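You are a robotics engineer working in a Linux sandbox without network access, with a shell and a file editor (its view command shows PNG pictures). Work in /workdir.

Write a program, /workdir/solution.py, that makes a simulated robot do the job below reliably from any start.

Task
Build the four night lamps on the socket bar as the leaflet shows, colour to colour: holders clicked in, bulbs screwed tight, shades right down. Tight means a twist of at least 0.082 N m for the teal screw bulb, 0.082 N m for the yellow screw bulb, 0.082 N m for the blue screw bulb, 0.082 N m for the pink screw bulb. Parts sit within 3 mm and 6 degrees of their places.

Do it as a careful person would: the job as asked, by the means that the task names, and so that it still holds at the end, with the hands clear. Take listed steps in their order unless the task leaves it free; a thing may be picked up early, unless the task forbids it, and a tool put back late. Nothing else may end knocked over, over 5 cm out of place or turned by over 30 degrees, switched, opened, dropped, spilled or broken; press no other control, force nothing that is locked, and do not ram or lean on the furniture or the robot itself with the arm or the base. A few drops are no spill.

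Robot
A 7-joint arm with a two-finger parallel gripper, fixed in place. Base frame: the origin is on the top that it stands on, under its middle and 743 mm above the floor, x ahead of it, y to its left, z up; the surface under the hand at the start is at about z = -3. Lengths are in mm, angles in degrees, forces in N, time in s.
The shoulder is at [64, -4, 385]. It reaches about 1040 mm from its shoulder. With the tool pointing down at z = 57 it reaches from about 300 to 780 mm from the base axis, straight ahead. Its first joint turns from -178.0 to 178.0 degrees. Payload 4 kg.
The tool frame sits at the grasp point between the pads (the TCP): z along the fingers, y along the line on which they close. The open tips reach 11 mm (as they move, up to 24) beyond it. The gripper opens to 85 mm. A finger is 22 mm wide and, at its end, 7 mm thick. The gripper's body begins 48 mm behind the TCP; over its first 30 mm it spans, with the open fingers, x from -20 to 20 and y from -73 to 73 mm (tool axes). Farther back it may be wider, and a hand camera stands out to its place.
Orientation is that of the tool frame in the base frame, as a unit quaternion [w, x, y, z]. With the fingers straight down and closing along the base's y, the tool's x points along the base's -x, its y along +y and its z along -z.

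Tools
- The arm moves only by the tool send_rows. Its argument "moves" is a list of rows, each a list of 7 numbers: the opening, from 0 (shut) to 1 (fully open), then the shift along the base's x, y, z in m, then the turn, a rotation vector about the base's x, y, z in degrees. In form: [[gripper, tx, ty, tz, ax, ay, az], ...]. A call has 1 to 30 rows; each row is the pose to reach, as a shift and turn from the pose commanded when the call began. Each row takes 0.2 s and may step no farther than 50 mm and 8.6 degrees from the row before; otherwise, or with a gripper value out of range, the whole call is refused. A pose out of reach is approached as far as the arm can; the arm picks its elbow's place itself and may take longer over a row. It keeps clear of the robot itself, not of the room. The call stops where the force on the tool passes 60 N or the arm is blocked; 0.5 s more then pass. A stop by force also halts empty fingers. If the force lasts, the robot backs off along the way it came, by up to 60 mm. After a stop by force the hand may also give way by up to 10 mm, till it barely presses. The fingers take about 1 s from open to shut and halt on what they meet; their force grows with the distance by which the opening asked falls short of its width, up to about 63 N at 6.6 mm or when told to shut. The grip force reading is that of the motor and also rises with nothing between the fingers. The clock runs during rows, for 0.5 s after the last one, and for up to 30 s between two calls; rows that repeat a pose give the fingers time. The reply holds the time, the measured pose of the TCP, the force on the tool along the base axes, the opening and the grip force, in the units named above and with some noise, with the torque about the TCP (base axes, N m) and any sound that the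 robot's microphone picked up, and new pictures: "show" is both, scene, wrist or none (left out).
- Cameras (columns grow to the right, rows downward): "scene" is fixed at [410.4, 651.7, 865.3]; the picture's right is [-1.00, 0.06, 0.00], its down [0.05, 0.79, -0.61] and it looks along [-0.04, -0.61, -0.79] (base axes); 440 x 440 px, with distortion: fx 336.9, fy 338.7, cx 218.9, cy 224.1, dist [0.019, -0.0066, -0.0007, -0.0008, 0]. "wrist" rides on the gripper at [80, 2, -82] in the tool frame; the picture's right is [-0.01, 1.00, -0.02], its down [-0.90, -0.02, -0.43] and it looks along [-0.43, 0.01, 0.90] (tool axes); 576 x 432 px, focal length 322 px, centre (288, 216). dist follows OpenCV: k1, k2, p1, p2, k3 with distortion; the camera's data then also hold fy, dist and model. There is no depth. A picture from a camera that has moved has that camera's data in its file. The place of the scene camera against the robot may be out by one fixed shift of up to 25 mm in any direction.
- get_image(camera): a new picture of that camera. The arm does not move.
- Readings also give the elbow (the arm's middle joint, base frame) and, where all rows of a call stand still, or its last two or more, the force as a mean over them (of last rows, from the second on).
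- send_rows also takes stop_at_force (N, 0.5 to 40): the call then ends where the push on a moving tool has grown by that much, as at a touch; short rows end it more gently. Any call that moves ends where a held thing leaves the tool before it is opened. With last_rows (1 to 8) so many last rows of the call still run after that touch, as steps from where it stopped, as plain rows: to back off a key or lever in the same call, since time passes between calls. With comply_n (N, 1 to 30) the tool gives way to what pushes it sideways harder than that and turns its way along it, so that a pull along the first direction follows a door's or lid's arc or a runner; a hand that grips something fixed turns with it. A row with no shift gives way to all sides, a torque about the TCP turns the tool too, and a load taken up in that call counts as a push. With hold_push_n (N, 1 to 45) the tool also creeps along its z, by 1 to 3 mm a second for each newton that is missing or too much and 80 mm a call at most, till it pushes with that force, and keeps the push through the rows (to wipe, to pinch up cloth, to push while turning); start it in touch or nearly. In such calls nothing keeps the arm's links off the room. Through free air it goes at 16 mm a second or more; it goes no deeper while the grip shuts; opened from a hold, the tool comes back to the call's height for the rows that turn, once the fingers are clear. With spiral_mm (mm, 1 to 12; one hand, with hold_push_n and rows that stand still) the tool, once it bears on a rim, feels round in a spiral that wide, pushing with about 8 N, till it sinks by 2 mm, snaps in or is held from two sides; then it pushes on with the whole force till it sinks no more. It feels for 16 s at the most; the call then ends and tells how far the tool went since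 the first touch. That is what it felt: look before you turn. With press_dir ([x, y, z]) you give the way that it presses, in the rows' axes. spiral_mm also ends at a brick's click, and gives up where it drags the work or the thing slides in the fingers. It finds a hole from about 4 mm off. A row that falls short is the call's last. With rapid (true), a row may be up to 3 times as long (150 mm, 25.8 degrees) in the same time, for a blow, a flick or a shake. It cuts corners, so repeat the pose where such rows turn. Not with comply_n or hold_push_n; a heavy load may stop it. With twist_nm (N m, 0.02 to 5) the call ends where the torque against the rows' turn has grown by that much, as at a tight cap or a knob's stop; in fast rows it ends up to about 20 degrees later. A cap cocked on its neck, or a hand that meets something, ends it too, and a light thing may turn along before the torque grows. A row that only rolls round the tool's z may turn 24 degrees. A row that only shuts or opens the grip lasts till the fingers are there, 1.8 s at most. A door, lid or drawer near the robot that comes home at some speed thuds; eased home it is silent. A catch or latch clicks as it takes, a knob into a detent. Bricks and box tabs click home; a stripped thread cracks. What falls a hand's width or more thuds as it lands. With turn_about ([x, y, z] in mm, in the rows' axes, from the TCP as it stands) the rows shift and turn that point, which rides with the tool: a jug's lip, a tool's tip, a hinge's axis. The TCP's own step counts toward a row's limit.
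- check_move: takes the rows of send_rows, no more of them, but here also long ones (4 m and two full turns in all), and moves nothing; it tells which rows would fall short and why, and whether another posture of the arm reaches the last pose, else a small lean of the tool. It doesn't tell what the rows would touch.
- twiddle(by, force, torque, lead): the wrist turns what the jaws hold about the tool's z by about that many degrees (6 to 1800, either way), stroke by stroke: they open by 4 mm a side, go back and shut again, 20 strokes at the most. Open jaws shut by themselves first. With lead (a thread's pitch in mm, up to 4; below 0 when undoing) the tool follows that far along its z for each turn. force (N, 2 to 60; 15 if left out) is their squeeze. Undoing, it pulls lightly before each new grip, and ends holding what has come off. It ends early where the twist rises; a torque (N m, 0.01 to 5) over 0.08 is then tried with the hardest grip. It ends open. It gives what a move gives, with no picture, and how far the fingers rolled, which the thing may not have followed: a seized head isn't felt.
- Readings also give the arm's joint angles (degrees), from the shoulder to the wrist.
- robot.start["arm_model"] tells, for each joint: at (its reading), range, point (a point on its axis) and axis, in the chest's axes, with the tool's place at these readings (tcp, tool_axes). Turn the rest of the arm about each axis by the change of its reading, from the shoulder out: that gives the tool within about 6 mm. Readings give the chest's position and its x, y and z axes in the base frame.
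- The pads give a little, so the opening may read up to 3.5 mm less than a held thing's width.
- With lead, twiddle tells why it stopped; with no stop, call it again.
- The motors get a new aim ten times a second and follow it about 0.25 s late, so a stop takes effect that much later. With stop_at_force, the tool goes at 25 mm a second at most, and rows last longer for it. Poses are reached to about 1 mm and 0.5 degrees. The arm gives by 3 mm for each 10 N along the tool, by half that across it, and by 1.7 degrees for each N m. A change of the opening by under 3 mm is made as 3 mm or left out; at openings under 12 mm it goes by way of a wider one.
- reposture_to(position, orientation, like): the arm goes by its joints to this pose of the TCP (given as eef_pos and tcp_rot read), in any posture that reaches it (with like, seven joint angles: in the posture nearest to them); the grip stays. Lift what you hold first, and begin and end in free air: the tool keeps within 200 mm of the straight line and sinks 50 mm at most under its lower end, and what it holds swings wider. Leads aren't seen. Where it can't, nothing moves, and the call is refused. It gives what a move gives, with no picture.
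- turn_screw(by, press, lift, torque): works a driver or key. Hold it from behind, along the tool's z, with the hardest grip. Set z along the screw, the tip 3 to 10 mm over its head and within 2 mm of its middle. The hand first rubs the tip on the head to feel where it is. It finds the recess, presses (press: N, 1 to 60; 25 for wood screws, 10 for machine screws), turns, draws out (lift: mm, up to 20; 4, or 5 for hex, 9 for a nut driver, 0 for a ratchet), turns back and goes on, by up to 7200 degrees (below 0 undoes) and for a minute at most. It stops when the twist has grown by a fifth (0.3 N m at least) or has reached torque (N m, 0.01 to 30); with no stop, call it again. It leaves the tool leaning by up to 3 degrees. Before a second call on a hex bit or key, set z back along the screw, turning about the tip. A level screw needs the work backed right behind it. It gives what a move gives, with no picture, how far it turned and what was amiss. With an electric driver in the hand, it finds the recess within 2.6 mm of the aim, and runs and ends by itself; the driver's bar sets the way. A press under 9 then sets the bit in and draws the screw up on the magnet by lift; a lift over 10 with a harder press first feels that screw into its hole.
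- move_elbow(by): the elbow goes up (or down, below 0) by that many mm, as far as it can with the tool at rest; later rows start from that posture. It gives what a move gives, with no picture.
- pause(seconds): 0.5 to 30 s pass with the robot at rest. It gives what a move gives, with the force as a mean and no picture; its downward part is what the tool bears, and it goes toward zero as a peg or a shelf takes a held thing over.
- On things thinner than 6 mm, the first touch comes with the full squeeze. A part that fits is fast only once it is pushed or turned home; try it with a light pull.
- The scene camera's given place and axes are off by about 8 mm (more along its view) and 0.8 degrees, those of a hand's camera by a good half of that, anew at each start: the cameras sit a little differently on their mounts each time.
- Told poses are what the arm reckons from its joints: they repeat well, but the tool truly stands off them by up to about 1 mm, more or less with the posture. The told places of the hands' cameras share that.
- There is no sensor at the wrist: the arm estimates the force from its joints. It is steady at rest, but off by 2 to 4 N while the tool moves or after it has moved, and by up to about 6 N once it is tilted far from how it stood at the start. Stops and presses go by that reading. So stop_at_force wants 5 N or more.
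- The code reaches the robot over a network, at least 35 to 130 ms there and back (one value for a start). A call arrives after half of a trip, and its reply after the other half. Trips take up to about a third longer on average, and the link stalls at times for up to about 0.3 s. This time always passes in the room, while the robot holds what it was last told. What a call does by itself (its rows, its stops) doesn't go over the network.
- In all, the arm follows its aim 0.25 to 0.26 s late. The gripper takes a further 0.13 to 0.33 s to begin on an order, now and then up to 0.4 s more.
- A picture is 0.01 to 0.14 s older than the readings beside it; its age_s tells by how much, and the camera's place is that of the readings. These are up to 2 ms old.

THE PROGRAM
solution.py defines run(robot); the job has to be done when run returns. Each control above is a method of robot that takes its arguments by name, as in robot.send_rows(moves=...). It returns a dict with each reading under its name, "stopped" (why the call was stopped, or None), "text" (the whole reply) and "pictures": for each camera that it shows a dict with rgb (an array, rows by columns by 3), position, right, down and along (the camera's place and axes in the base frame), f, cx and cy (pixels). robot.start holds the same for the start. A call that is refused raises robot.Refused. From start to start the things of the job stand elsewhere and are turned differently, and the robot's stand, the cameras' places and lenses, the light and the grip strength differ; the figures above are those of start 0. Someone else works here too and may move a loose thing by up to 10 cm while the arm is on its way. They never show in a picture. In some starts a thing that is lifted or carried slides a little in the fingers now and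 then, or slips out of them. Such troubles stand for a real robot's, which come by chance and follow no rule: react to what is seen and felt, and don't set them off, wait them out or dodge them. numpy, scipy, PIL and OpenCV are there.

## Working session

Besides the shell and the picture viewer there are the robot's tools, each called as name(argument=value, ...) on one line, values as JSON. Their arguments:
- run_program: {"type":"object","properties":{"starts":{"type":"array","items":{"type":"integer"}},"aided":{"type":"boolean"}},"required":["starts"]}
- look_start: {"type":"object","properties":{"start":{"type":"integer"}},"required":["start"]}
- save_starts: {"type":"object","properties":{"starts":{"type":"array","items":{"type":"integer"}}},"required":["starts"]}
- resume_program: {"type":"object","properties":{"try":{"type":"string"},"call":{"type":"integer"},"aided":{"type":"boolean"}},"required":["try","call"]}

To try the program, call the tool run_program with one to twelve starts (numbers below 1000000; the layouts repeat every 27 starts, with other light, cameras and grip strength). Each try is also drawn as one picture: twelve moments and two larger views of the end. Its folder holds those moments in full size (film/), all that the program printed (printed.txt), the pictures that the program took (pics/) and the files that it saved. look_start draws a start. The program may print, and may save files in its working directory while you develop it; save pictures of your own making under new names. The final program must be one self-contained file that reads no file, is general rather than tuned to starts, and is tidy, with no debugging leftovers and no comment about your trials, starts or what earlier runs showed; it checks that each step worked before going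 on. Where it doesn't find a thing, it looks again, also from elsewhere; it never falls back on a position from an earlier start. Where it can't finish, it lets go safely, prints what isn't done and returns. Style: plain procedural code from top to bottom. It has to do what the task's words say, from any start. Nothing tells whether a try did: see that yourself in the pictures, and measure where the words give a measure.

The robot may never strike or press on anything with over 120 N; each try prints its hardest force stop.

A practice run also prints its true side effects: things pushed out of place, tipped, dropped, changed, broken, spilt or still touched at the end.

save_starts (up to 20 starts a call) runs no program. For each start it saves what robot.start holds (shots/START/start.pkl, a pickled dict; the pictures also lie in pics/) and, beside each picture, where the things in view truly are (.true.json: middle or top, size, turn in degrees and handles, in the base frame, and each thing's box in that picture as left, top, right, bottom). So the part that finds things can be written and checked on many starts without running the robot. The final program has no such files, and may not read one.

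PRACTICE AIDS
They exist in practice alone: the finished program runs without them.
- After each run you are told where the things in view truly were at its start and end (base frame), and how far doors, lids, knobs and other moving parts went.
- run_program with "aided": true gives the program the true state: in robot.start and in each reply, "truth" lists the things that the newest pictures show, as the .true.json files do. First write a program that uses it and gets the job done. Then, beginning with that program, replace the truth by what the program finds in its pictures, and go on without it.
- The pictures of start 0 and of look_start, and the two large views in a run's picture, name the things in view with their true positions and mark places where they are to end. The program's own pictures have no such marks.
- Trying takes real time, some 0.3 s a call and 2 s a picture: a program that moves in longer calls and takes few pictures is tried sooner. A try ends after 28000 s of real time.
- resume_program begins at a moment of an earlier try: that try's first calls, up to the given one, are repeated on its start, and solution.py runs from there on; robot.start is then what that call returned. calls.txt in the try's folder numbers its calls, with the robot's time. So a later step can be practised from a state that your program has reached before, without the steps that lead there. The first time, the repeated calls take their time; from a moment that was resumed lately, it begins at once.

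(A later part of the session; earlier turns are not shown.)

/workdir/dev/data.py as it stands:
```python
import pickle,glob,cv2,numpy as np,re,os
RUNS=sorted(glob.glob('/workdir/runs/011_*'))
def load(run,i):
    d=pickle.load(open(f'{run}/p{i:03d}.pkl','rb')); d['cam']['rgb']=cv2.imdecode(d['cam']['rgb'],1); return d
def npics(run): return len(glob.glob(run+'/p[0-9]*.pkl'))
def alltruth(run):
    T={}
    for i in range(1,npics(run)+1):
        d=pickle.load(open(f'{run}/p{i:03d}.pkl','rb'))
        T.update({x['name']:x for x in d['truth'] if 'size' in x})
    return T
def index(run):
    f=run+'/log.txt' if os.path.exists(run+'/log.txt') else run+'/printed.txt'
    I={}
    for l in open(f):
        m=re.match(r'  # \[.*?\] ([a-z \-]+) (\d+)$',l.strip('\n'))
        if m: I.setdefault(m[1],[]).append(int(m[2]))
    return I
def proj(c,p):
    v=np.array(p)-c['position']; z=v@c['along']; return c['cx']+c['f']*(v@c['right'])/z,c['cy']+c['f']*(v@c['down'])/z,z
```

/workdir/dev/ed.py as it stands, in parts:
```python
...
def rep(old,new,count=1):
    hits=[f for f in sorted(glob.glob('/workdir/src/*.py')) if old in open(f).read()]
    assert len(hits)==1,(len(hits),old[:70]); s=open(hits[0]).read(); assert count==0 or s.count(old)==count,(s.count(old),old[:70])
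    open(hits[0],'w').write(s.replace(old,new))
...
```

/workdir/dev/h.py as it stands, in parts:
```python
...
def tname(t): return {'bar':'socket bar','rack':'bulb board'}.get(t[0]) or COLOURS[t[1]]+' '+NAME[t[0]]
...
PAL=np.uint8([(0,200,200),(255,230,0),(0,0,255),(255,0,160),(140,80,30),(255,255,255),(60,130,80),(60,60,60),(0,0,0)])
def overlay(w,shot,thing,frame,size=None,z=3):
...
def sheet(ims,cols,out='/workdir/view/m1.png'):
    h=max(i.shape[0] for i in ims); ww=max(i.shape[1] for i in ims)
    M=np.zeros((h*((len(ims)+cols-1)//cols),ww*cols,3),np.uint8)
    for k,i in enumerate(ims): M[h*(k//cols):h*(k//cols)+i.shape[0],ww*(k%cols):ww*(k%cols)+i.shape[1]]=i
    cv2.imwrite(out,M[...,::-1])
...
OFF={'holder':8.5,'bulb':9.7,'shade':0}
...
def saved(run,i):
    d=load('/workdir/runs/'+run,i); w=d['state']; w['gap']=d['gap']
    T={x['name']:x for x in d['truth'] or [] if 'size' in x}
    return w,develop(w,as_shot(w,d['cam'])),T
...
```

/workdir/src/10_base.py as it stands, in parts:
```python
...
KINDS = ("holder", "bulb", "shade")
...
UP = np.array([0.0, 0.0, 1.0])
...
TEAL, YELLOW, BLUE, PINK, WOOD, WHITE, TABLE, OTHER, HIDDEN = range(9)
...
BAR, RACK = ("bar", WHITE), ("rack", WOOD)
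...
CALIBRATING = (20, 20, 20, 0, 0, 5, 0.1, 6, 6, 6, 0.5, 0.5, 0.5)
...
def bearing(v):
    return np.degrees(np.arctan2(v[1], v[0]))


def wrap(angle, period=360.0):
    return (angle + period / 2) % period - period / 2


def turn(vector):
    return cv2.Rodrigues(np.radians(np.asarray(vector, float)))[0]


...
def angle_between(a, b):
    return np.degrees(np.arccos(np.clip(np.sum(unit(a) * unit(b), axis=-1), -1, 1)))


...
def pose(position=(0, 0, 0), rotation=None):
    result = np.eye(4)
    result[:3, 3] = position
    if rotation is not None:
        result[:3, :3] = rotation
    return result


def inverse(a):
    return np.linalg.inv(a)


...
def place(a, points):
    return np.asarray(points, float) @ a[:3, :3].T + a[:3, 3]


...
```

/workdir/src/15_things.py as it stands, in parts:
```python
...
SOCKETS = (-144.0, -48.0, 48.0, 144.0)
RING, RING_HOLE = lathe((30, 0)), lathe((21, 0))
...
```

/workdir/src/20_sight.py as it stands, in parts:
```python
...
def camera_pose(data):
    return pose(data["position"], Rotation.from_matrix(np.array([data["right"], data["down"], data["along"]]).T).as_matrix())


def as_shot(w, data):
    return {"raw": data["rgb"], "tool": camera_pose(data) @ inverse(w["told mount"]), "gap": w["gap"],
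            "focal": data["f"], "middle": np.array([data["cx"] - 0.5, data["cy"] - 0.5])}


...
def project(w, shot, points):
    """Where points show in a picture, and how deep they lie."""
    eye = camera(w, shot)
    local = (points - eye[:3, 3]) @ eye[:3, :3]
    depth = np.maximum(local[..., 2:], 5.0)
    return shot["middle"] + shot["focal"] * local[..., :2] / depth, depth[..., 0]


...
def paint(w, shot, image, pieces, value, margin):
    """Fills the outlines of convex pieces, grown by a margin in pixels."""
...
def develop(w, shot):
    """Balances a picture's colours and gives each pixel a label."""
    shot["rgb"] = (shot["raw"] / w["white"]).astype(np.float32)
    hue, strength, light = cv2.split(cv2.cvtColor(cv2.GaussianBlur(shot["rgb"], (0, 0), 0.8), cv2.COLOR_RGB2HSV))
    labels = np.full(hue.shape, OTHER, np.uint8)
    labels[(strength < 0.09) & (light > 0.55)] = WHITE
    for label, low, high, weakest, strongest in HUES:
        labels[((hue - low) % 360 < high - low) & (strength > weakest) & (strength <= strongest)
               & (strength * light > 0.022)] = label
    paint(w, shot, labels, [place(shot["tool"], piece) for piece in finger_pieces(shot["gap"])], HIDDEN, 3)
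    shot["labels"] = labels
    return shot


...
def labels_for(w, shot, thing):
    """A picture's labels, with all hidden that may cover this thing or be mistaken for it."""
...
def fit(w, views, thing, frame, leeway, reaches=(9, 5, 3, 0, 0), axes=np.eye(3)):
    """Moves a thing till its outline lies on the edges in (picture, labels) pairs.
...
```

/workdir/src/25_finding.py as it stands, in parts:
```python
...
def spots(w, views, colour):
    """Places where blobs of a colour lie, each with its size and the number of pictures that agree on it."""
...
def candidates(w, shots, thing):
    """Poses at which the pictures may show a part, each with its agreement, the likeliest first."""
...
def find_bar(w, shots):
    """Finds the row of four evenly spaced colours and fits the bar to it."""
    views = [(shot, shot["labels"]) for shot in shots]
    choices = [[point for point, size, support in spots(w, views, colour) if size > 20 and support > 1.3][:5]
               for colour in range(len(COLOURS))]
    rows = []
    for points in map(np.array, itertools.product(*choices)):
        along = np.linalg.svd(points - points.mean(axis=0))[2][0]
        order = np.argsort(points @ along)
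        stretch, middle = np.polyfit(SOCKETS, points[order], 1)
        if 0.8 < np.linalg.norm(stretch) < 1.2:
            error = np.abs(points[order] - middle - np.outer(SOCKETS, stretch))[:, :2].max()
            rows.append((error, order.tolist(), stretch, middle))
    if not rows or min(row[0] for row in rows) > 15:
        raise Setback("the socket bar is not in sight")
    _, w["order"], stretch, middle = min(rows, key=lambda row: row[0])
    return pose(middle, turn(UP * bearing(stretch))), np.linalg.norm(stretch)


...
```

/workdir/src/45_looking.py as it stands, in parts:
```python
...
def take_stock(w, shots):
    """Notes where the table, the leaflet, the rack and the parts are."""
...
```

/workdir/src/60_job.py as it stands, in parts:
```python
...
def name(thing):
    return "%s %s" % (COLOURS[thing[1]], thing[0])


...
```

```bash
cd /workdir && cat dev/h.py dev/ed.py dev/fake.py dev/lg.sh dev/ik.py dev/t7.py dev/t10.py; ls runs; nproc; free -g
```

```text
import sys,glob,time; sys.path.insert(0,'/workdir/dev')
from data import *
np.set_printoptions(suppress=True,precision=2,linewidth=200)
def LOG(w,*a):
    if VERB: print('   #',*[np.round(x,2) if isinstance(x,(np.ndarray,float)) else x for x in a])
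VERB=False
for _f in sorted(glob.glob('/workdir/src/[0-9]*.py')): exec(compile(open(_f).read(),_f,'exec'))
NAME={'holder':'plug-in holder','bulb':'screw bulb','shade':'mini shade'}
def tname(t): return {'bar':'socket bar','rack':'bulb board'}.get(t[0]) or COLOURS[t[1]]+' '+NAME[t[0]]
def world(run):
    D=[load(run,i) for i in range(1,npics(run)+1)]
    w=dict(gap=85.,held=None,at={},scale=1.0,order=[0,1,2,3])
    w['told mount']=inverse(D[0]['tool'])@camera_pose(D[0]['cam']); w['mount']=w['told mount']
    S=[as_shot(w,d['cam']) for d in D]
    px=np.concatenate([s['raw'][::3,::3].reshape(-1,3) for s in S[:11]]).astype(float); px=px[px.max(1)<250]; m=px.min(1); w['white']=np.median(px[m>np.percentile(m,92)],0)
    return w,[None]+[develop(w,s) for s in S],alltruth(run),index(run)
PAL=np.uint8([(0,200,200),(255,230,0),(0,0,255),(255,0,160),(140,80,30),(255,255,255),(60,130,80),(60,60,60),(0,0,0)])
def overlay(w,shot,thing,frame,size=None,z=3):
    pts,n,ins=contours(w,shot,thing,frame); px,d=project(w,shot,pts)
    off,found,vis=seek_edges(shot,labels_for(w,shot,thing),px,n,ins,3)
    c=project(w,shot,frame[:3,3])[0] if size else shot['middle']
    W,H=(size,size) if size else (576,432)
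    M=np.float32([[z,0,z*(W/2-c[0])],[0,z,z*(H/2-c[1])]])
    I=cv2.warpAffine(np.uint8(255*(shot['raw']/255.)**0.75),M,(int(W*z),int(H*z)),flags=cv2.INTER_CUBIC)
    for p,f,v in zip(px,found,vis):
        q=M@np.append(p,1); cv2.circle(I,(int(np.clip(q[0]+.5,-99,9999)),int(np.clip(q[1]+.5,-99,9999))),1,(0,255,0) if f else (255,0,0) if v else (255,255,255),-1)
    return I
def sheet(ims,cols,out='/workdir/view/m1.png'):
    h=max(i.shape[0] for i in ims); ww=max(i.shape[1] for i in ims)
    M=np.zeros((h*((len(ims)+cols-1)//cols),ww*cols,3),np.uint8)
    for k,i in enumerate(ims): M[h*(k//cols):h*(k//cols)+i.shape[0],ww*(k%cols):ww*(k%cols)+i.shape[1]]=i
    cv2.imwrite(out,M[...,::-1])
def calibrated(run):
    w,S,T,I=world(run); B=T['socket bar']
    f=pose((*B['centre'][:2],B['foot_top_z'][1]),turn(UP*B['yaw']))
    for V in (S[1:12],S[1:12]+[S[i] for i in I['bar']],S[1:12]+[S[i] for i in I['bar']]):
        f,a=fit(w,[(x,x["labels"]) for x in V],BAR,f,CALIBRATING,(14,8,4,0,0))
    w['at'][BAR]=f; w['table']=f[2,3]-32*w['scale']
    for s in S[1:]: develop(w,s)
    map_table(w,S[1:12]); w['at'][RACK]=find_rack(w,S[1:12])
    return w,S,T,I
OFF={'holder':8.5,'bulb':9.7,'shade':0}
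def truthfit(w,S,T,I,t):
    x=T[tname(t)]; V=[(S[i],labels_for(w,S[i],t)) for i in I.get(tname(t),[])]
    if not V: return None,0,V
    k=I[tname(t)]; V+=[(S[i],labels_for(w,S[i],t)) for i in range(12,len(S)) if i not in k and 30<project(w,S[i],np.array(x['centre']))[0][0]<540 and 30<project(w,S[i],np.array(x['centre']))[0][1]<330 and project(w,S[i],np.array(x['centre']))[1]<260]
    Rs=[turn(UP*x['yaw'])] if x['tilt']<30 else [turn(UP*a)@turn((0,x['tilt'],0)) for a in range(0,360,30)]
    best=max((fit(w,V[:2],t,pose(x['centre']+R[:,2]*OFF[t[0]]*w['scale'],R),[10,10,10,20,20,20]) for R in Rs),key=lambda r:r[1])
    return *fit(w,V,t,best[0],LOOSE,(3,0,0,0)),V
def ERR(*a): pass
def saved(run,i):
    d=load('/workdir/runs/'+run,i); w=d['state']; w['gap']=d['gap']
    T={x['name']:x for x in d['truth'] or [] if 'size' in x}
    return w,develop(w,as_shot(w,d['cam'])),T
def revive(run,i):
    w,s,T=saved(run,i)
    if 'Fake' not in globals(): exec(open('/workdir/dev/fake.py').read(),globals())
    w['robot']=Fake(w); w['robot'].start=pickle.load(open('/workdir/shots/5/start.pkl','rb'))
    sh=[develop(w,as_shot(dict(w,gap=85),load('/workdir/runs/'+run,k)['cam'])) for k in range(1,12)]; map_table(w,sh)
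    return w,s,T
import re,glob
def rep(old,new,count=1):
    hits=[f for f in sorted(glob.glob('/workdir/src/*.py')) if old in open(f).read()]
    assert len(hits)==1,(len(hits),old[:70]); s=open(hits[0]).read(); assert count==0 or s.count(old)==count,(s.count(old),old[:70])
    open(hits[0],'w').write(s.replace(old,new))
def fn(name,new):
    for f in sorted(glob.glob('/workdir/src/*.py')):
        s=open(f).read(); m=re.search(r'^def %s\(.*?\n\n\n'%name,s+'\n\n\n',re.S|re.M)
        if m:
            new=new.strip('\n'); open(f,'w').write((s[:m.start()]+(new+'\n\n\n' if new else '')+s[m.end():]).rstrip('\n')+'\n\n\n'); return
    raise KeyError(name)
class Fake:
    class Refused(Exception): pass
    def __init__(s,w): s.w=w; s.tool=w['tool'].copy(); s.t=0
    def check_move(s,moves):
        assert len(moves)<=30,len(moves)
        return {'text':'every row is in reach'}
    def send_rows(s,moves,**k):
        assert 1<=len(moves)<=30
        m=moves[-1]; s.tool=pose(s.tool[:3,3]+np.array(m[1:4])*1000,turn(m[4:])@s.tool[:3,:3]); s.t+=0.2*len(moves)+.5
        q=Rotation.from_matrix(s.tool[:3,:3]).as_quat()
        return {'stopped':None,'time_s':s.t,'eef_pos':s.tool[:3,3].tolist(),'tcp_rot':[q[3],*q[:3]],'force':[0,0,0],'wrist_torque':[0,0,0],'finger_gap':m[0]*85,'gripper_force':0,'joint angles':[0]*7}
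def ERR(*a): pass
def stocked(run):
    import pickle,os
    fn='/tmp/w_%s.pkl'%run
    if os.path.exists(fn): w=pickle.load(open(fn,'rb'))
    else:
        w,S,T,I=calibrated('/workdir/runs/'+run); take_stock(w,S[1:12])
        for t in itertools.product(KINDS,range(4)):
            if tname(t) in T:
                f,a,V=truthfit(w,S,T,I,t)
                if f is not None:
                    if t[0]=='holder' and T[tname(t)]['tilt']>30: f=with_pins(w,[s for s,_ in V[:2]],f)
                    w['at'][t]=f
        w['T']=T; pickle.dump(w,open(fn,'wb'))
    w['tool']=w['aim']=from_polar((20,400,300,0,0,0)); w.update(opening=85.,heard='',fast=set()); w['robot']=Fake(w); S=pickle.load(open('/workdir/shots/5/start.pkl','rb')); w['robot'].start=S; w['chest']=pose(S['chest position'],np.transpose(S['chest axes'])); w['joints']=[20,18,0,103,0,59,0]
    return w
#!/bin/bash
# lg.sh run pattern before after
grep -v "candidates\|ERR ('bar" /workdir/runs/$1/log.txt | grep -B$3 -A$4 -- "$2" | sed "s/the force on the tool changed by as much as was asked.*/FORCE/; s/{'stop_at_force': \([0-9]*\)}/saf\1/; s/, 'press_dir': \[0, 0, -1\]//; s/  */ /g" | cut -c1-${5:-190}
M=pickle.load(open('/workdir/shots/5/start.pkl','rb'))['arm_model']
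def fk(q):
    T=pose((0,0,384.8)); ax=[];pt=[]
    for a,p,d in zip(M['axis'],M['point'],np.subtract(q,M['at'])):
        ax.append(T[:3,:3]@a); pt.append(place(T,p)); T=T@turned_about(np.eye(4),np.array(p),np.array(a)*d)
    tool=T@pose(M['tcp'],np.array(M['tool_axes']).T); ax=np.array(ax)
    return tool,np.vstack([np.cross(ax,tool[:3,3]-np.array(pt)).T/1000,ax.T])
def follow(q,path,W=np.ones(7)):
    q=np.array(q,float)
    for g in path:
        for _ in range(3):
            t,J=fk(q); e=np.r_[(g-t)[:3,3]/1000,np.radians(turn_between(t,g))]
            q+=np.degrees(W*(J.T@np.linalg.solve((J*W)@J.T+1e-5*np.eye(6),e)))
    return q
exec(open('/workdir/dev/h.py').read())
ims=[]
VERB=len(sys.argv)>1
for run in RUNS:
    if VERB and run[-2:] not in sys.argv: continue
    w,S,T,I=world(run); sh=S[1:12]; w['table']=0.
    t0=time.time()
    f,w['scale']=find_bar(w,sh)
    f,a=fit(w,[(x,x['labels']) for x in sh],BAR,f,CALIBRATING,(14,8,4,0,0))
    f,a=fit(w,[(x,x['labels']) for x in sh+[S[i] for i in I['bar']]],BAR,f,CALIBRATING,(10,8,6,4,0,0))
    w['at'][BAR]=f; w['table']=f[2,3]-32*w['scale']
    for s in S[1:]: develop(w,s)
    map_table(w,sh); t1=time.time()
    w['at'][RACK]=find_rack(w,sh); w['leaflet']=L=find_leaflet(w,sh); t2=time.time()
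    x=T['night lamp leaflet']; tl=pose((*x['centre'][:2],w['table']),turn(UP*x['yaw']))@pose((0,-x['size'][1]/2,0))
    cs=[place(inverse(tl)@L[0],(sx*L[1][0],y,L[1][2]))-(sx*x['size'][0]/2,0,0) for sx,y in((-1,120-L[1][1]),(1,120-L[1][1]),(1,L[1][1]))]
    print(run[-2:],'bar%.2f'%a,f[:2,3]-T['socket bar']['centre'][:2],'rack',w['at'][RACK][:2,3]-T['bulb board']['centre'][:2],wrap(bearing(w['at'][RACK][:3,0])-T['bulb board']['yaw']).round(1),'leaf',*[c.round() for c in cs],x['size'])
    o=[]
    for k in ('shade','holder','bulb'):
        for c in range(4):
            t=(k,c); C=candidates(w,sh,t); x=T[tname(t)]
            if not C: o.append(f'{t} MISSING'); continue
            w['at'][t]=g=C[0][0]; e=np.linalg.norm(place(g,(0,0,-OFF[k]*w['scale']))-x['centre']); da=angle_between(g[:3,2],UP)-x['tilt']
            if e>3 or abs(da)>10: o.append('%s e%.0f da%.0f (%d)'%(t,e,da,x['tilt']))
    print('    ',o,'t %.1f %.1f %.1f'%(t1-t0,t2-t1,time.time()-t2))
    im=np.dstack([np.uint8(np.clip(w['bare']*2+60*(w['bare']>0),0,255))]*3).copy()
    cv2.polylines(im,[np.int32((w['table edge']-(-600,-900))/5)],True,(255,0,0)); cv2.circle(im,(132,180),3,(0,255,0)); cv2.circle(im,(132,180),146,(0,255,0))
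    ims.append(im[::-1])
sheet(ims,4)
exec(open('/workdir/dev/h.py').read()); exec(open('/workdir/dev/fake.py').read())
for run in sys.argv[1:]:
    w=stocked('011_start'+run); print('==',run)
    for kind in KINDS:
        for t in sorted([(kind,c) for c in range(4) if (kind,c) in w['at']],key=lambda t:w['at'][t][2,2]>0.7):
            f=w['at'][t]; t0=time.process_time(); P=plans_to_build(w,t,f); t1=time.process_time(); p=workable(w,t,P); t2=time.process_time()
            s='%-14s %s r%.0f tilt%3.0f rack%s'%(name(t),f[:3,3].round(),np.hypot(*f[:2,3]),angle_between(f[:3,2],UP),place(inverse(w['at'][RACK]),f[:3,3]).round())
            if p: print(s,'n%d c%.1f'%(len(P),P[0][0]),'lean pick %.0f put %.0f'%(angle_between(p[1][:3,2],-UP),angle_between(p[2][:3,2],-UP)),'cpu %.1f %.1f'%(t1-t0,t2-t1))
            else:
                p=plan_to_move(w,t,np.inf); print(s,'n%d MOVE'%len(P),p and round(p[0],1),p and ('lean pick %.0f put %.0f w%.0f'%(angle_between(p[1][:3,2],-UP),angle_between(p[2][:3,2],-UP),p[3])),'cpu %.1f'%(time.process_time()-t2))
            w['at'][t]=home(w,t)
            if kind=='bulb':
                t0=time.process_time(); s=strokes(w,t); print('     strokes',len(s),s and (5*len(s[0])-5,round(angle_between(s[0][0][:3,2],-UP))),'cpu %.1f'%(time.process_time()-t0))
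002_start1
004_start14
005_start3
006_start3
007_start3
008_start3
009_start3
010_start1
010_start14
010_start26
011_start31
011_start32
011_start36
011_start39
011_start42
011_start45
011_start46
011_start47
011_start48
011_start50
011_start51
011_start52
012_start32
012_start36
012_start42
013_start32
014_start31
014_start39
014_start45
014_start46
014_start47
014_start48
014_start52
014_start54
014_start55
014_start56
014_start57
014_start60
2
               total        used        free      shared  buff/cache   available
Mem:               3           0           3           0           0           3
Swap:              0           0           0
```

```bash
cd /workdir && for r in runs/014_*; do echo "$r: $(grep -c '=====' $r/log.txt) rounds; $(grep FINAL $r/log.txt)"; grep "SETBACK\|CRASH" $r/log.txt | cut -c1-120 | head -8; done; python3 - <<'E'
import pickle,numpy as np
S=pickle.load(open('/workdir/shots/5/start.pkl','rb'))
print(S['arm_model'])
E
```

```text
runs/014_start31: 34 rounds;   # [1220|1511|81|p138] FINAL
  # [360|451|43|p54] SETBACK the fingers did not close on it squarely
  # [1116|1385|77|p120] SETBACK it has moved
runs/014_start39: 36 rounds;   # [1292|1595|86|p147] FINAL
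  # [1171|1405|82|p129] SETBACK the arm did not get there (stopped in row 16: the held thing left the tool; the commande
runs/014_start45: 38 rounds;   # [1844|2274|83|p143] FINAL
runs/014_start46: 48 rounds;   # [264|303|27|p25] FINAL
  # [106|131|23|p21] SETBACK the arm did not get there (out of reach)
  # [109|135|23|p21] SETBACK the arm did not get there (out of reach)
  # [111|138|23|p21] SETBACK the arm did not get there (out of reach)
  # [114|141|23|p21] SETBACK the arm did not get there (out of reach)
  # [116|144|23|p21] SETBACK the arm did not get there (out of reach)
  # [119|147|23|p21] SETBACK the arm did not get there (out of reach)
  # [121|150|23|p21] SETBACK the arm did not get there (out of reach)
  # [124|153|23|p21] SETBACK the arm did not get there (out of reach)
runs/014_start47: 30 rounds;   # [1181|1380|67|p128] FINAL
runs/014_start48: 37 rounds;   # [1479|1758|179|p157] FINAL
runs/014_start52:  rounds; 
runs/014_start54: 32 rounds;   # [1142|1410|60|p137] FINAL
  # [301|375|29|p53] SETBACK the socket bar is not where it was
runs/014_start55: 34 rounds;   # [1327|1597|70|p143] FINAL
  # [143|181|25|p26] SETBACK it did not come up
runs/014_start56: 39 rounds;   # [4171|3807|192|p807] FINAL
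  # [866|1001|70|p135] SETBACK it is nowhere to be seen
  # [1157|1265|81|p199] SETBACK it is nowhere to be seen
  # [1440|1555|92|p260] SETBACK it is nowhere to be seen
  # [1721|1817|103|p321] SETBACK it is nowhere to be seen
  # [2024|2095|114|p382] SETBACK it is nowhere to be seen
  # [2305|2348|125|p443] SETBACK it is nowhere to be seen
  # [2698|2717|139|p510] SETBACK it is nowhere to be seen
  # [2948|2926|148|p559] SETBACK it is nowhere to be seen
runs/014_start57: 42 rounds;   # [3943|3685|310|p800] FINAL
  # [916|1059|202|p150] SETBACK it is nowhere to be seen
  # [1143|1272|210|p199] SETBACK it is nowhere to be seen
  # [1364|1491|218|p248] SETBACK it is nowhere to be seen
  # [1607|1718|227|p303] SETBACK it is nowhere to be seen
  # [1827|1919|235|p352] SETBACK it is nowhere to be seen
  # [2044|2113|243|p401] SETBACK it is nowhere to be seen
  # [2194|2251|249|p441] SETBACK it is nowhere to be seen
  # [2380|2408|256|p484] SETBACK it is nowhere to be seen
runs/014_start60: 0 rounds; 
{'at': [14.97, 22.49, -23.87, 106.18, 11.08, 53.67, 136.06], 'range': [[-175.0, 175.0], [-126.0, 126.0], [-175.0, 175.0], [2.0, 145.0], [-175.0, 175.0], [-117.0, 117.0], [-175.0, 175.0]], 'point': [[60.0, 0.0, -128.3], [61.4, -5.2, 0.0], [140.8, 9.4, 194.4], [214.7, 35.2, 389.8], [331.9, 156.5, 267.1], [393.3, 215.6, 204.2], [393.0, 215.7, 36.8]], 'axis': [[0.0, 0.0, 1.0], [-0.2583, 0.9661, 0.0], [-0.3695, -0.0988, -0.9239], [-0.5974, 0.7869, 0.1548], [-0.5806, -0.5575, 0.5934], [-0.6926, 0.7213, 0.0001], [0.0008, 0.0007, 1.0]], 'slides': [False, False, False, False, False, False, False], 'tcp': [392.9, 215.6, -105.3], 'tool_axes': [[-1.0, 0.0017, 0.0008], [0.0017, 1.0, -0.0007], [-0.0008, -0.0007, -1.0]]}grep: runs/014_start52/log.txt: No such file or directory
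grep: runs/014_start52/log.txt: No such file or directory
grep: runs/014_start52/log.txt: No such file or directory
```

```bash
cd /workdir && cat > /tmp/a.py <<'E'
exec(open('/workdir/dev/h.py').read())
w,S,T,I=None,None,None,None
run='/workdir/runs/014_start60'
D=[load(run,i) for i in range(1,12)]
w=dict(gap=85.,held=None,at={},scale=1.0,order=[0,1,2,3],table=0.)
w['told mount']=inverse(D[0]['tool'])@camera_pose(D[0]['cam']); w['mount']=w['told mount']
shots=[as_shot(w,d['cam']) for d in D]
pixels = np.vstack([shot["raw"][::3, ::3].reshape(-1, 3) for shot in shots])
pixels = pixels[pixels.max(axis=1) < 250]
w["white"] = np.median(pixels[pixels.min(axis=1) >= np.percentile(pixels.min(axis=1), 92)], axis=0)
print(w['white'])
for s in shots: develop(w,s)
T={x['name']:x for d in D for x in d['truth'] or [] if 'size' in x}
print(T['socket bar'])
views=[(s,s['labels']) for s in shots]
for c in range(4): print(c,[(p.round(),round(s),round(u,1)) for p,s,u in spots(w,views,c)][:7])
ims=[]
for s in shots[:11]:
    ims+= [cv2.resize(s['raw'],(288,216),interpolation=cv2.INTER_AREA),cv2.resize(PAL[s['labels']],(288,216),interpolation=cv2.INTER_AREA)]
sheet(ims,6)
E
python3 /tmp/a.py
```

```text
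[193. 194. 187.]
{'name': 'socket bar', 'centre': [379.0, 9.0, 11.0], 'size': [371.0, 76.0, 30.0], 'yaw': -128.0, 'tilt': 0, 'foot_top_z': [-5.0, 26.0]}
0 [(array([541., 202.,  44.]), 28, np.float64(5.8)), (array([  70., -447.,   36.]), 64, np.float64(2.9)), (array([755., 268.,   4.]), 26, np.float64(2.9)), (array([457., 114.,  24.]), 24, np.float64(2.8)), (array([729., 275.,  24.]), 18, np.float64(1.0)), (array([  92., -428.,   24.]), 33, np.float64(1.0))]
1 [(array([544., 302.,  48.]), 26, np.float64(5.5)), (array([698.,  92.,  12.]), 33, np.float64(4.2)), (array([ 159., -184.,   32.]), 51, np.float64(2.1)), (array([-117., -597.,   24.]), 14, np.float64(1.5)), (array([402.,  44.,  24.]), 20, np.float64(1.0))]
2 [(array([495., 241.,  40.]), 32, np.float64(6.0)), (array([347., -28.,  24.]), 22, np.float64(5.4)), (array([774., 165.,  12.]), 26, np.float64(4.7)), (array([   1., -346.,   40.]), 65, np.float64(2.9)), (array([751., 176.,  24.]), 20, np.float64(1.0)), (array([  35., -345.,   24.]), 20, np.float64(1.0)), (array([339., -40.,  24.]), 18, np.float64(1.0))]
3 [(array([584., 164.,  40.]), 36, np.float64(6.1)), (array([ 292., -101.,   24.]), 21, np.float64(5.0)), (array([ 253., -284.,   48.]), 67, np.float64(4.8)), (array([654., 313.,   4.]), 28, np.float64(3.3)), (array([ 284., -267.,   24.]), 17, np.float64(1.0)), (array([-184., -553.,   24.]), 14, np.float64(1.0))]
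```

View /workdir/view/m1.png

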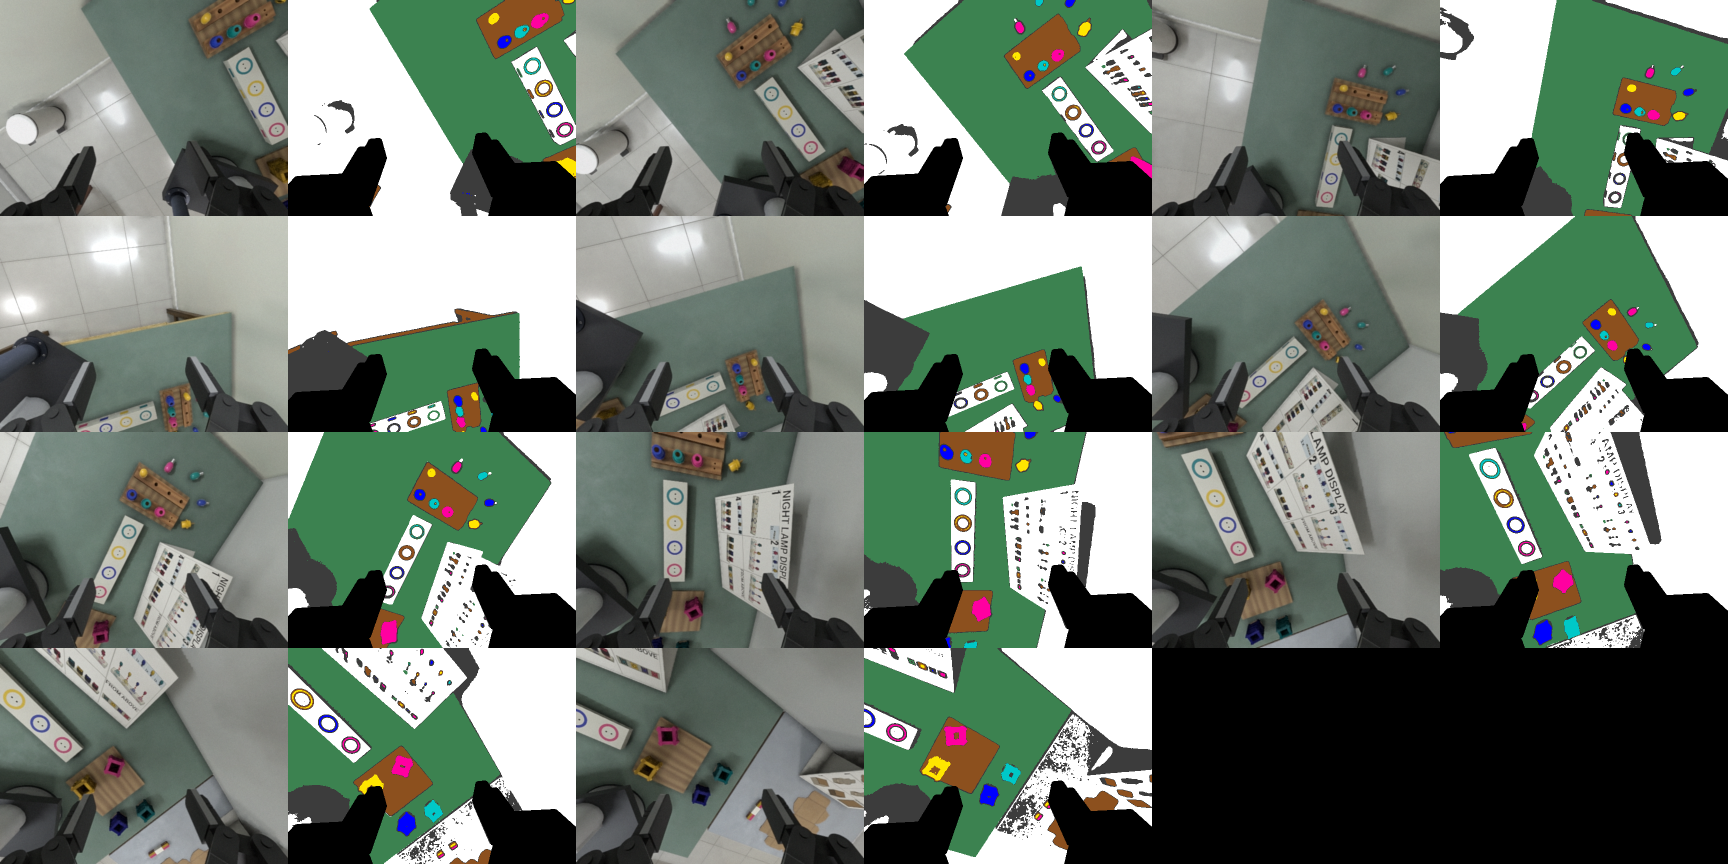

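```bash
cd /workdir && cat dev/data.py && cat > /tmp/a.py <<'E'
exec(open('/workdir/dev/h.py').read())
def surveyed(run):
    D=[load(run,i) for i in range(1,12)]
    w=dict(gap=85.,held=None,at={},scale=1.0,order=[0,1,2,3],table=0.)
    w['told mount']=inverse(D[0]['tool'])@camera_pose(D[0]['cam']); w['mount']=w['told mount']
    shots=[as_shot(w,d['cam']) for d in D]
    pixels = np.vstack([shot["raw"][::3, ::3].reshape(-1, 3) for shot in shots])
    pixels = pixels[pixels.max(axis=1) < 250]
    w["white"] = np.median(pixels[pixels.min(axis=1) >= np.percentile(pixels.min(axis=1), 92)], axis=0)
    for s in shots: develop(w,s)
    T={x['name']:x for d in D for x in d['truth'] or [] if 'size' in x}
    return w,shots,T
for run in RUNS+['/workdir/runs/014_start%d'%k for k in (54,55,56,57,60)]:
    w,shots,T=surveyed(run); B=T['socket bar']; sc=B['size'][0]/390
    f=pose((*B['centre'][:2],B['foot_top_z'][1]),turn(UP*B['yaw'])); out=[]
    for k in range(4):
        H=[]
        for s in shots:
            m=np.zeros((432,576),np.uint8); paint(w,s,m,[place(f,(RING*1.15+(SOCKETS[k],0,0))*sc)],1,0)
            if m.sum()<400 or (s['labels'][m>0]==HIDDEN).any() or m[-1].any() or m[0].any() or m[:,0].any() or m[:,-1].any(): continue
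            hsv=cv2.cvtColor(cv2.GaussianBlur(s['rgb'],(0,0),0.8),cv2.COLOR_RGB2HSV)[m>0]; top=hsv[hsv[:,1]>np.percentile(hsv[:,1],75)]; H.append(np.median(top,0))
        H=np.array(H); out.append((np.median(H[:,0]),H[:,1].min(),np.median(H[:,1]),np.median(H[:,2]),len(H)))
    hsv=np.vstack([cv2.cvtColor(cv2.GaussianBlur(s['rgb'],(0,0),0.8),cv2.COLOR_RGB2HSV)[cv2.erode((s['labels']==WOOD).astype(np.uint8),np.ones((7,7)))>0] for s in shots[:8]])
    print(run[-2:],' | '.join('%3.0f %.2f %.2f %.2f n%d'%o for o in sorted(out)),'wood',np.percentile(hsv[:,0],[50,97]).round(),np.percentile(hsv[:,1],[50,97]).round(2))
E
python3 /tmp/a.py
```

```text
import pickle,glob,cv2,numpy as np,re,os
RUNS=sorted(glob.glob('/workdir/runs/011_*'))
def load(run,i):
    d=pickle.load(open(f'{run}/p{i:03d}.pkl','rb')); d['cam']['rgb']=cv2.imdecode(d['cam']['rgb'],1); return d
def npics(run): return len(glob.glob(run+'/p[0-9]*.pkl'))
def alltruth(run):
    T={}
    for i in range(1,npics(run)+1):
        d=pickle.load(open(f'{run}/p{i:03d}.pkl','rb'))
        T.update({x['name']:x for x in d['truth'] if 'size' in x})
    return T
def index(run):
    f=run+'/log.txt' if os.path.exists(run+'/log.txt') else run+'/printed.txt'
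    I={}
    for l in open(f):
        m=re.match(r'  # \[.*?\] ([a-z \-]+) (\d+)$',l.strip('\n'))
        if m: I.setdefault(m[1],[]).append(int(m[2]))
    return I
def proj(c,p):
    v=np.array(p)-c['position']; z=v@c['along']; return c['cx']+c['f']*(v@c['right'])/z,c['cy']+c['f']*(v@c['down'])/z,z
31  46 0.59 0.64 0.92 n8 | 185 0.54 0.58 0.58 n8 | 233 0.52 0.61 0.69 n7 | 331 0.50 0.50 0.90 n3 wood [28. 34.] [0.41 0.54]
32  47 0.60 0.63 0.99 n8 | 187 0.49 0.58 0.62 n8 | 235 0.52 0.56 0.73 n7 | 336 0.52 0.53 0.85 n4 wood [22. 27.] [0.36 0.47]
36  45 0.55 0.61 1.00 n8 | 183 0.40 0.50 0.64 n7 | 232 0.49 0.54 0.73 n8 | 334 0.47 0.53 0.87 n6 wood [26. 31.] [0.38 0.53]
39  46 0.62 0.64 0.92 n8 | 187 0.50 0.53 0.61 n8 | 236 0.53 0.54 0.69 n5 | 337 0.52 0.55 0.80 n4 wood [32. 37.] [0.47 0.58]
42  51 0.57 0.64 0.87 n7 | 194 0.44 0.56 0.59 n6 | 238 0.50 0.54 0.68 n7 | 343 0.51 0.52 0.86 n4 wood [31. 39.] [0.41 0.55]
45  49 0.71 0.73 0.99 n8 | 189 0.63 0.66 0.68 n6 | 234 0.61 0.65 0.79 n8 | 337 0.58 0.59 0.86 n6 wood [29. 33.] [0.45 0.63]
46  43 0.53 0.60 1.01 n8 | 178 0.38 0.49 0.62 n5 | 231 0.48 0.54 0.77 n5 | 329 0.51 0.52 0.84 n2 wood [25. 30.] [0.43 0.51]
47  48 0.64 0.68 0.93 n6 | 188 0.56 0.59 0.63 n8 | 235 0.49 0.57 0.67 n6 | 338 0.47 0.54 0.85 n9 wood [29. 34.] [0.45 0.61]
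48  51 0.53 0.61 0.92 n8 | 193 0.08 0.54 0.64 n8 | 237 0.52 0.54 0.72 n5 | 343 0.52 0.52 0.81 n2 wood [33. 45.] [0.42 0.56]
50  43 0.53 0.62 0.98 n9 | 179 0.31 0.46 0.59 n8 | 233 0.44 0.50 0.80 n5 | 333 0.48 0.52 0.91 n5 wood [25. 30.] [0.46 0.54]
51  48 0.61 0.68 0.86 n7 | 191 0.51 0.58 0.60 n7 | 236 0.52 0.60 0.68 n8 | 338 0.53 0.57 0.75 n4 wood [28. 33.] [0.42 0.58]
52  46 0.48 0.57 0.94 n7 | 188 0.47 0.51 0.60 n5 | 234 0.52 0.55 0.64 n6 | 336 0.50 0.54 0.60 n5 wood [26. 32.] [0.4  0.56]
54  45 0.60 0.66 1.03 n7 | 182 0.49 0.60 0.64 n6 | 231 0.59 0.62 0.80 n7 | 328 0.55 0.56 0.92 n3 wood [28. 34.] [0.43 0.58]
55  47 0.59 0.61 0.97 n8 | 188 0.46 0.52 0.67 n8 | 235 0.50 0.54 0.71 n6 | 339 0.48 0.53 0.81 n6 wood [25. 30.] [0.41 0.53]
56  43 0.58 0.62 1.03 n7 | 178 0.42 0.50 0.61 n9 | 232 0.53 0.55 0.75 n6 | 331 0.54 0.55 0.81 n3 wood [30. 35.] [0.47 0.58]
57  49 0.65 0.69 0.93 n7 | 189 0.53 0.59 0.63 n6 | 236 0.55 0.57 0.73 n6 | 339 0.54 0.56 0.85 n3 wood [28. 33.] [0.37 0.48]
60  46 0.38 0.48 0.90 n8 | 189 0.19 0.35 0.63 n8 | 237 0.32 0.40 0.69 n8 | 340 0.35 0.43 0.79 n6 wood [29. 33.] [0.42 0.51]
```

```bash
cd /workdir && python3 - <<'E'
exec(open('dev/ed.py').read())
rep('''    labels = np.full(hue.shape, OTHER, np.uint8)
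    labels[(strength < 0.09) & (light > 0.55)] = WHITE
''','''    white = ((strength < 0.09) & (light > 0.55)).astype(np.uint8)
    thin_marks = cv2.morphologyEx(white, cv2.MORPH_BLACKHAT, np.ones((15, 15), np.uint8))
    strength = np.minimum(strength * (1 + 0.8 * thin_marks), 1)
    labels = np.where(white, WHITE, OTHER).astype(np.uint8)
''')
rep('''    """Balances a picture's colours and gives each pixel a label."""''','''    """Balances a picture's colours and gives each pixel a label; thin marks on white are stronger than they look."""''')
rep("if size > 20 and support > 1.3][:5]","if size > 18 and support > 1.3][:6]")
E
cat >> dev/h.py <<'E'
def surveyed(run,blur=0):
    D=[load(run,i) for i in range(1,12)]
    w=dict(gap=85.,held=None,at={},scale=1.0,order=[0,1,2,3],table=0.)
    w['told mount']=inverse(D[0]['tool'])@camera_pose(D[0]['cam']); w['mount']=w['told mount']
    if blur:
        for d in D: d['cam']['rgb']=cv2.GaussianBlur(d['cam']['rgb'],(0,0),blur)
    shots=[as_shot(w,d['cam']) for d in D]
    pixels = np.vstack([shot["raw"][::3, ::3].reshape(-1, 3) for shot in shots])
    pixels = pixels[pixels.max(axis=1) < 250]
    w["white"] = np.median(pixels[pixels.min(axis=1) >= np.percentile(pixels.min(axis=1), 92)], axis=0)
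    for s in shots: develop(w,s)
    T={x['name']:x for d in D for x in d['truth'] or [] if 'size' in x}
    return w,shots,T
E
cat > dev/t11.py <<'E'
exec(open('/workdir/dev/h.py').read())
blur=float(sys.argv[1])
for run in ['/workdir/runs/'+a for a in sys.argv[2:]] or RUNS+['/workdir/runs/014_start%d'%k for k in (54,55,56,57,60)]:
  try:
    w,sh,T=surveyed(run,blur)
    f,w['scale']=find_bar(w,sh)
    f,a=fit(w,[(x,x['labels']) for x in sh],BAR,f,CALIBRATING,(14,8,4,0,0)); w['at'][BAR]=f
    take_stock(w,sh); L=w['leaflet']
    x=T['night lamp leaflet']; tl=pose((*x['centre'][:2],w['table']),turn(UP*x['yaw']))@pose((0,-x['size'][1]/2,0))
    cs=[place(inverse(tl)@L[0],(sx*L[1][0],y,L[1][2]))-(sx*x['size'][0]/2,0,0) for sx,y in((-1,120-L[1][1]),(1,120-L[1][1]))]
    o=[]
    for t in itertools.product(KINDS,range(4)):
        if t not in w['at']: o.append(name(t)+' MISSING'); continue
        g=w['at'][t]; x=T[tname(t)]; e=np.linalg.norm(place(g,(0,0,-OFF[t[0]]*w['scale']))-x['centre']); da=angle_between(g[:3,2],UP)-x['tilt']
        if e>6 or abs(da)>15: o.append('%s e%.0f da%.0f'%(name(t),e,da))
    print(run[-2:],'bar%.2f'%a,(f[:2,3]-T['socket bar']['centre'][:2]).round(),'rack',(w['at'][RACK][:2,3]-T['bulb board']['centre'][:2]).round(),wrap(bearing(w['at'][RACK][:3,0])-T['bulb board']['yaw']).round(),'leaf',*[c[:2].round() for c in cs],o)
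  except Setback as e: print(run[-2:],'SETBACK',e)
E
python3 dev/t11.py 0 > /tmp/o1 & python3 dev/t11.py 1.3 > /tmp/o2; wait; cat /tmp/o1; echo; cat /tmp/o2
```

```text
31 bar0.91 [ 0. -1.] rack [0. 0.] -0.0 leaf [-9. -5.] [ 8. -5.] ['blue bulb e7 da-30']
32 bar0.90 [-0. -0.] rack [-1. -1.] -0.0 leaf [-8. -6.] [ 5. -6.] ['teal holder e6 da0', 'blue holder e7 da0', 'pink holder e7 da0', 'teal bulb e20 da1', 'yellow bulb e7 da0', 'pink bulb e9 da9', 'teal shade e6 da0', 'yellow shade e7 da2', 'blue shade e8 da1', 'pink shade e7 da-0']
36 bar0.89 [-1.  0.] rack [-0.  1.] -0.0 leaf [-10.  -7.] [ 4. -8.] []
39 bar0.92 [0. 0.] rack [ 1. -0.] 0.0 leaf [-11.  -6.] [ 6. -6.] ['teal bulb e16 da14']
42 bar0.88 [ 2. -1.] rack [ 3. -1.] 0.0 leaf [-9. -2.] [ 6. -2.] ['teal bulb e25 da-90', 'blue bulb e8 da-8']
45 bar0.92 [-0.  0.] rack [-0.  0.] -0.0 leaf [-7. -8.] [ 6. -7.] []
46 bar0.81 [-0. -1.] rack [-0.  0.] 0.0 leaf [-9. -4.] [ 7. -4.] ['blue bulb e10 da30']
47 bar0.95 [1. 0.] rack [-0. -0.] -0.0 leaf [-8. -6.] [ 6. -4.] ['blue bulb e16 da-28']
48 bar0.86 [1. 0.] rack [2. 0.] 0.0 leaf [-8. -4.] [ 6. -1.] ['teal holder e16 da0', 'yellow holder e14 da10', 'blue holder e17 da-1', 'pink holder e16 da0', 'teal bulb e16 da0', 'yellow bulb e16 da0', 'blue bulb e14 da11', 'pink bulb e16 da0', 'teal shade e42 da86', 'yellow shade e16 da1', 'blue shade e16 da1', 'pink shade e14 da1']
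50 bar0.83 [-0.  1.] rack [-1. -0.] 0.0 leaf [ -8. -10.] [ 5. -5.] ['teal bulb e8 da27', 'blue bulb e9 da22']
51 bar0.93 [ 0. -1.] rack [ 1. -0.] -0.0 leaf [-4. -6.] [ 7. -6.] ['teal holder e7 da0', 'yellow holder e7 da0', 'blue holder e6 da0', 'pink holder e8 da0', 'yellow bulb e6 da0', 'blue bulb e7 da6', 'pink bulb e7 da7', 'teal shade e6 da0', 'pink shade e7 da0']
52 bar0.93 [0. 0.] rack [1. 1.] -0.0 leaf [-6. -7.] [ 7. -5.] []
54 bar0.90 [ 0. -1.] rack [ 1. -1.] 0.0 leaf [-6. -5.] [ 6. -3.] ['teal bulb e7 da6', 'yellow bulb e7 da0', 'blue bulb e6 da10', 'pink bulb e6 da-13']
55 bar0.93 [-0. -0.] rack [-0.  1.] -0.0 leaf [-10.  -6.] [ 3. -7.] ['teal holder e9 da0', 'teal bulb e3 da21']
56 bar0.90 [1. 0.] rack [ 1. -0.] 0.0 leaf [-9. -8.] [ 6. -3.] ['blue holder e6 da0', 'blue bulb e2 da22', 'yellow shade e8 da2', 'blue shade e7 da1']
57 bar0.89 [1. 1.] rack [1. 1.] 0.0 leaf [-9. -5.] [ 5. -3.] []
60 bar0.80 [ 1. -1.] rack [ 2. -2.] -1.0 leaf [-9. -5.] [ 9. -4.] ['teal bulb e14 da-90']

31 bar0.90 [ 0. -1.] rack [0. 0.] -0.0 leaf [-9. -6.] [ 8. -3.] ['teal bulb e5 da21', 'blue bulb e10 da-38']
32 bar0.90 [-0. -0.] rack [-1. -1.] -0.0 leaf [-9. -5.] [ 8. -6.] ['blue holder e6 da0', 'pink holder e7 da0', 'teal bulb e3 da-37', 'pink bulb e2 da-33', 'teal shade e7 da-0', 'yellow shade e8 da2', 'blue shade e7 da0', 'pink shade e7 da-1']
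36 bar0.90 [-1.  0.] rack [0. 1.] -0.0 leaf [-9. -8.] [ 5. -6.] ['teal bulb e9 da28', 'blue bulb e3 da-16', 'pink bulb e6 da18']
39 bar0.93 [0. 0.] rack [ 1. -0.] 0.0 leaf [-11.  -5.] [ 6. -6.] ['teal bulb e5 da-36', 'blue bulb e2 da16', 'pink bulb e7 da34']
42 bar0.88 [ 2. -1.] rack [ 3. -0.] 0.0 leaf [-9. -4.] [10. -2.] ['teal bulb e8 da40', 'blue bulb e14 da14', 'pink bulb e2 da17']
45 bar0.92 [0. 0.] rack [-0.  0.] -0.0 leaf [-8. -7.] [ 5. -7.] ['teal bulb e5 da32', 'pink bulb e17 da6']
46 bar0.83 [-0. -1.] rack [ 0. -0.] 0.0 leaf [-7. -4.] [ 5. -5.] ['teal bulb e7 da20', 'blue bulb e11 da34']
47 bar0.95 [1. 0.] rack [0. 0.] -0.0 leaf [-10.  -6.] [ 8. -5.] ['blue bulb e15 da-39', 'pink bulb e16 da-36']
48 bar0.86 [1. 0.] rack [2. 1.] 0.0 leaf [-12.  -3.] [ 6. -1.] ['teal holder e18 da0', 'yellow holder e15 da9', 'blue holder e18 da-2', 'pink holder e16 da0', 'teal bulb e17 da0', 'yellow bulb e16 da0', 'blue bulb e9 da30', 'pink bulb e16 da0', 'teal shade e46 da86', 'yellow shade e15 da5', 'blue shade e16 da1', 'pink shade e12 da3']
50 bar0.86 [-0.  1.] rack [-1. -0.] 0.0 leaf [-6. -9.] [ 7. -3.] ['teal bulb e13 da-63', 'blue bulb e9 da26', 'pink bulb e2 da19']
51 bar0.92 [ 0. -1.] rack [ 0. -1.] -0.0 leaf [-6. -5.] [ 5. -5.] ['teal holder e6 da0', 'yellow holder e7 da-3', 'pink holder e7 da0', 'teal bulb e8 da19', 'yellow bulb e6 da0', 'blue bulb e8 da11', 'pink bulb e17 da-27', 'teal shade e7 da1', 'pink shade e7 da1']
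52 bar0.92 [0. 0.] rack [1. 1.] -0.0 leaf [-7. -8.] [ 6. -5.] ['blue holder e6 da0', 'teal bulb e18 da-33', 'blue bulb e2 da15']
54 bar0.90 [ 0. -1.] rack [ 1. -1.] 0.0 leaf [-8. -5.] [ 8. -1.] ['teal bulb e18 da-30', 'blue bulb e8 da20', 'pink bulb e19 da16']
55 bar0.93 [-0. -0.] rack [-0.  1.] -0.0 leaf [-10.  -7.] [ 7. -7.] ['teal bulb e17 da-90', 'pink bulb e5 da34']
56 bar0.91 [1. 0.] rack [1. 0.] 0.0 leaf [-11.  -8.] [ 8. -2.] ['teal holder e7 da0', 'blue holder e6 da0', 'teal bulb e7 da0', 'blue bulb e4 da31', 'pink bulb e2 da18', 'teal shade e6 da1', 'yellow shade e9 da5', 'blue shade e7 da1']
57 bar0.89 [1. 0.] rack [1. 1.] 0.0 leaf [-9. -6.] [ 5. -3.] ['teal bulb e17 da161']
60 bar0.80 [ 0. -1.] rack [ 2. -2.] -1.0 leaf [-10.  -4.] [12. -4.] ['teal bulb e15 da-90', 'blue bulb e12 da-90', 'pink bulb e6 da-22']
```

```bash
cd /workdir && grep -n "=====\|candidates" runs/014_start56/log.txt | grep -A3 "===== .* bulb 5" | cut -c1-170 | head -30; grep -n "=====\|candidates" runs/014_start57/log.txt | grep -A2 "===== .* bulb 5" | cut -c1-170 | head -20
```

```text
270:  # [287|363|32|p50] ===== blue bulb 5
274:  # [301|377|33|p53] candidates ('bulb', 2) [(0.82, [654.0, 287.0, 9.0])]
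275:  # [301|377|33|p53] candidates ('bulb', 0) [(0.7, [574.0, 272.0, 43.0])]
276:  # [301|377|33|p53] candidates ('bulb', 1) [(0.39, [453.0, 353.0, 34.0])]
--
389:  # [453|558|42|p63] ===== pink bulb 5
393:  # [465|569|42|p66] candidates ('bulb', 3) [(0.87, [588.0, 372.0, 9.0])]
394:  # [465|569|42|p66] candidates ('bulb', 0) [(0.59, [574.0, 270.0, 43.0])]
395:  # [465|569|42|p66] candidates ('bulb', 1) [(0.7, [472.0, 343.0, 43.0])]
--
534:  # [664|814|62|p80] ===== teal bulb 5
538:  # [674|823|62|p83] candidates ('bulb', 0) [(0.56, [574.0, 272.0, 43.0])]
539:  # [674|823|62|p83] candidates ('bulb', 0) [(0.62, [575.0, 275.0, 42.0])]
541:  # [677|825|62|p84] candidates ('bulb', 0) [(0.54, [574.0, 272.0, 35.0])]
--
1294:  # [2305|2348|125|p443] ===== yellow bulb 5
1298:  # [2314|2358|126|p446] candidates ('bulb', 1) [(0.82, [472.0, 343.0, 43.0])]
1299:  # [2314|2358|126|p446] candidates ('bulb', 0) [(0.7, [574.0, 272.0, 43.0])]
1300:  # [2314|2358|126|p446] candidates ('bulb', 1) [(0.82, [472.0, 343.0, 43.0])]
--
1378:  # [2428|2488|128|p452] ===== teal bulb 5
1380:  # [2430|2490|128|p453] candidates ('bulb', 0) []
1382:  # [2432|2492|128|p454] candidates ('bulb', 0) []
1384:  # [2434|2495|128|p455] candidates ('bulb', 0) []
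545:  # [700|863|194|p95] ===== teal bulb 5
549:  # [708|871|195|p98] candidates ('bulb', 0) [(0.55, [637.0, 228.0, 41.0])]
550:  # [708|871|195|p98] candidates ('bulb', 0) [(0.61, [637.0, 232.0, 41.0])]
--
1206:  # [2044|2113|243|p401] ===== blue bulb 5
1210:  # [2058|2126|244|p404] candidates ('bulb', 2) [(0.54, [684.0, 187.0, 41.0])]
1211:  # [2058|2126|244|p404] candidates ('bulb', 2) [(0.59, [686.0, 187.0, 40.0])]
--
1478:  # [2519|2557|260|p497] ===== pink bulb 5
1482:  # [2528|2565|260|p500] candidates ('bulb', 3) [(0.68, [542.0, 310.0, 41.0])]
1483:  # [2528|2565|260|p500] candidates ('holder', 1) [(0.49, [349.0, 352.0, 8.0])]
--
1582:  # [2683|2747|263|p506] ===== teal bulb 5
1584:  # [2686|2749|263|p507] candidates ('bulb', 0) []
1586:  # [2688|2751|263|p508] candidates ('bulb', 0) []
```

```bash
cd /workdir && cat >> dev/h.py <<'E'
def crop(w,s,img,point,size=110,z=2.5,near=False):
    c=project(w,s,np.asarray(point,float))[0]; M=np.float32([[z,0,z*(size/2-c[0])],[0,z,z*(size/2-c[1])]])
    return cv2.warpAffine(img,M,(int(size*z),int(size*z)),flags=cv2.INTER_NEAREST if near else cv2.INTER_CUBIC)
E
cat > /tmp/a.py <<'E'
exec(open('/workdir/dev/h.py').read())
ims=[]
for run,ks,t in (('014_start56',(81,82,83),('bulb',0)),('014_start57',(96,97,98),('bulb',0)),('014_start57',(402,403,404),('bulb',2))):
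    R=[saved(run,k) for k in ks]; w=R[-1][0]; sh=[r[1] for r in R]
    f,a=candidates(w,sh,t)[0]; print(a)
    for s in sh: ims+=[overlay(w,s,t,f,110,2.5),crop(w,s,PAL[labels_for(w,s,t)],f[:3,3],near=True)]
sheet(ims,6)
E
python3 /tmp/a.py
```

```text
0.5628557284790183
0.5454821103093159
0.5427712178432402
```

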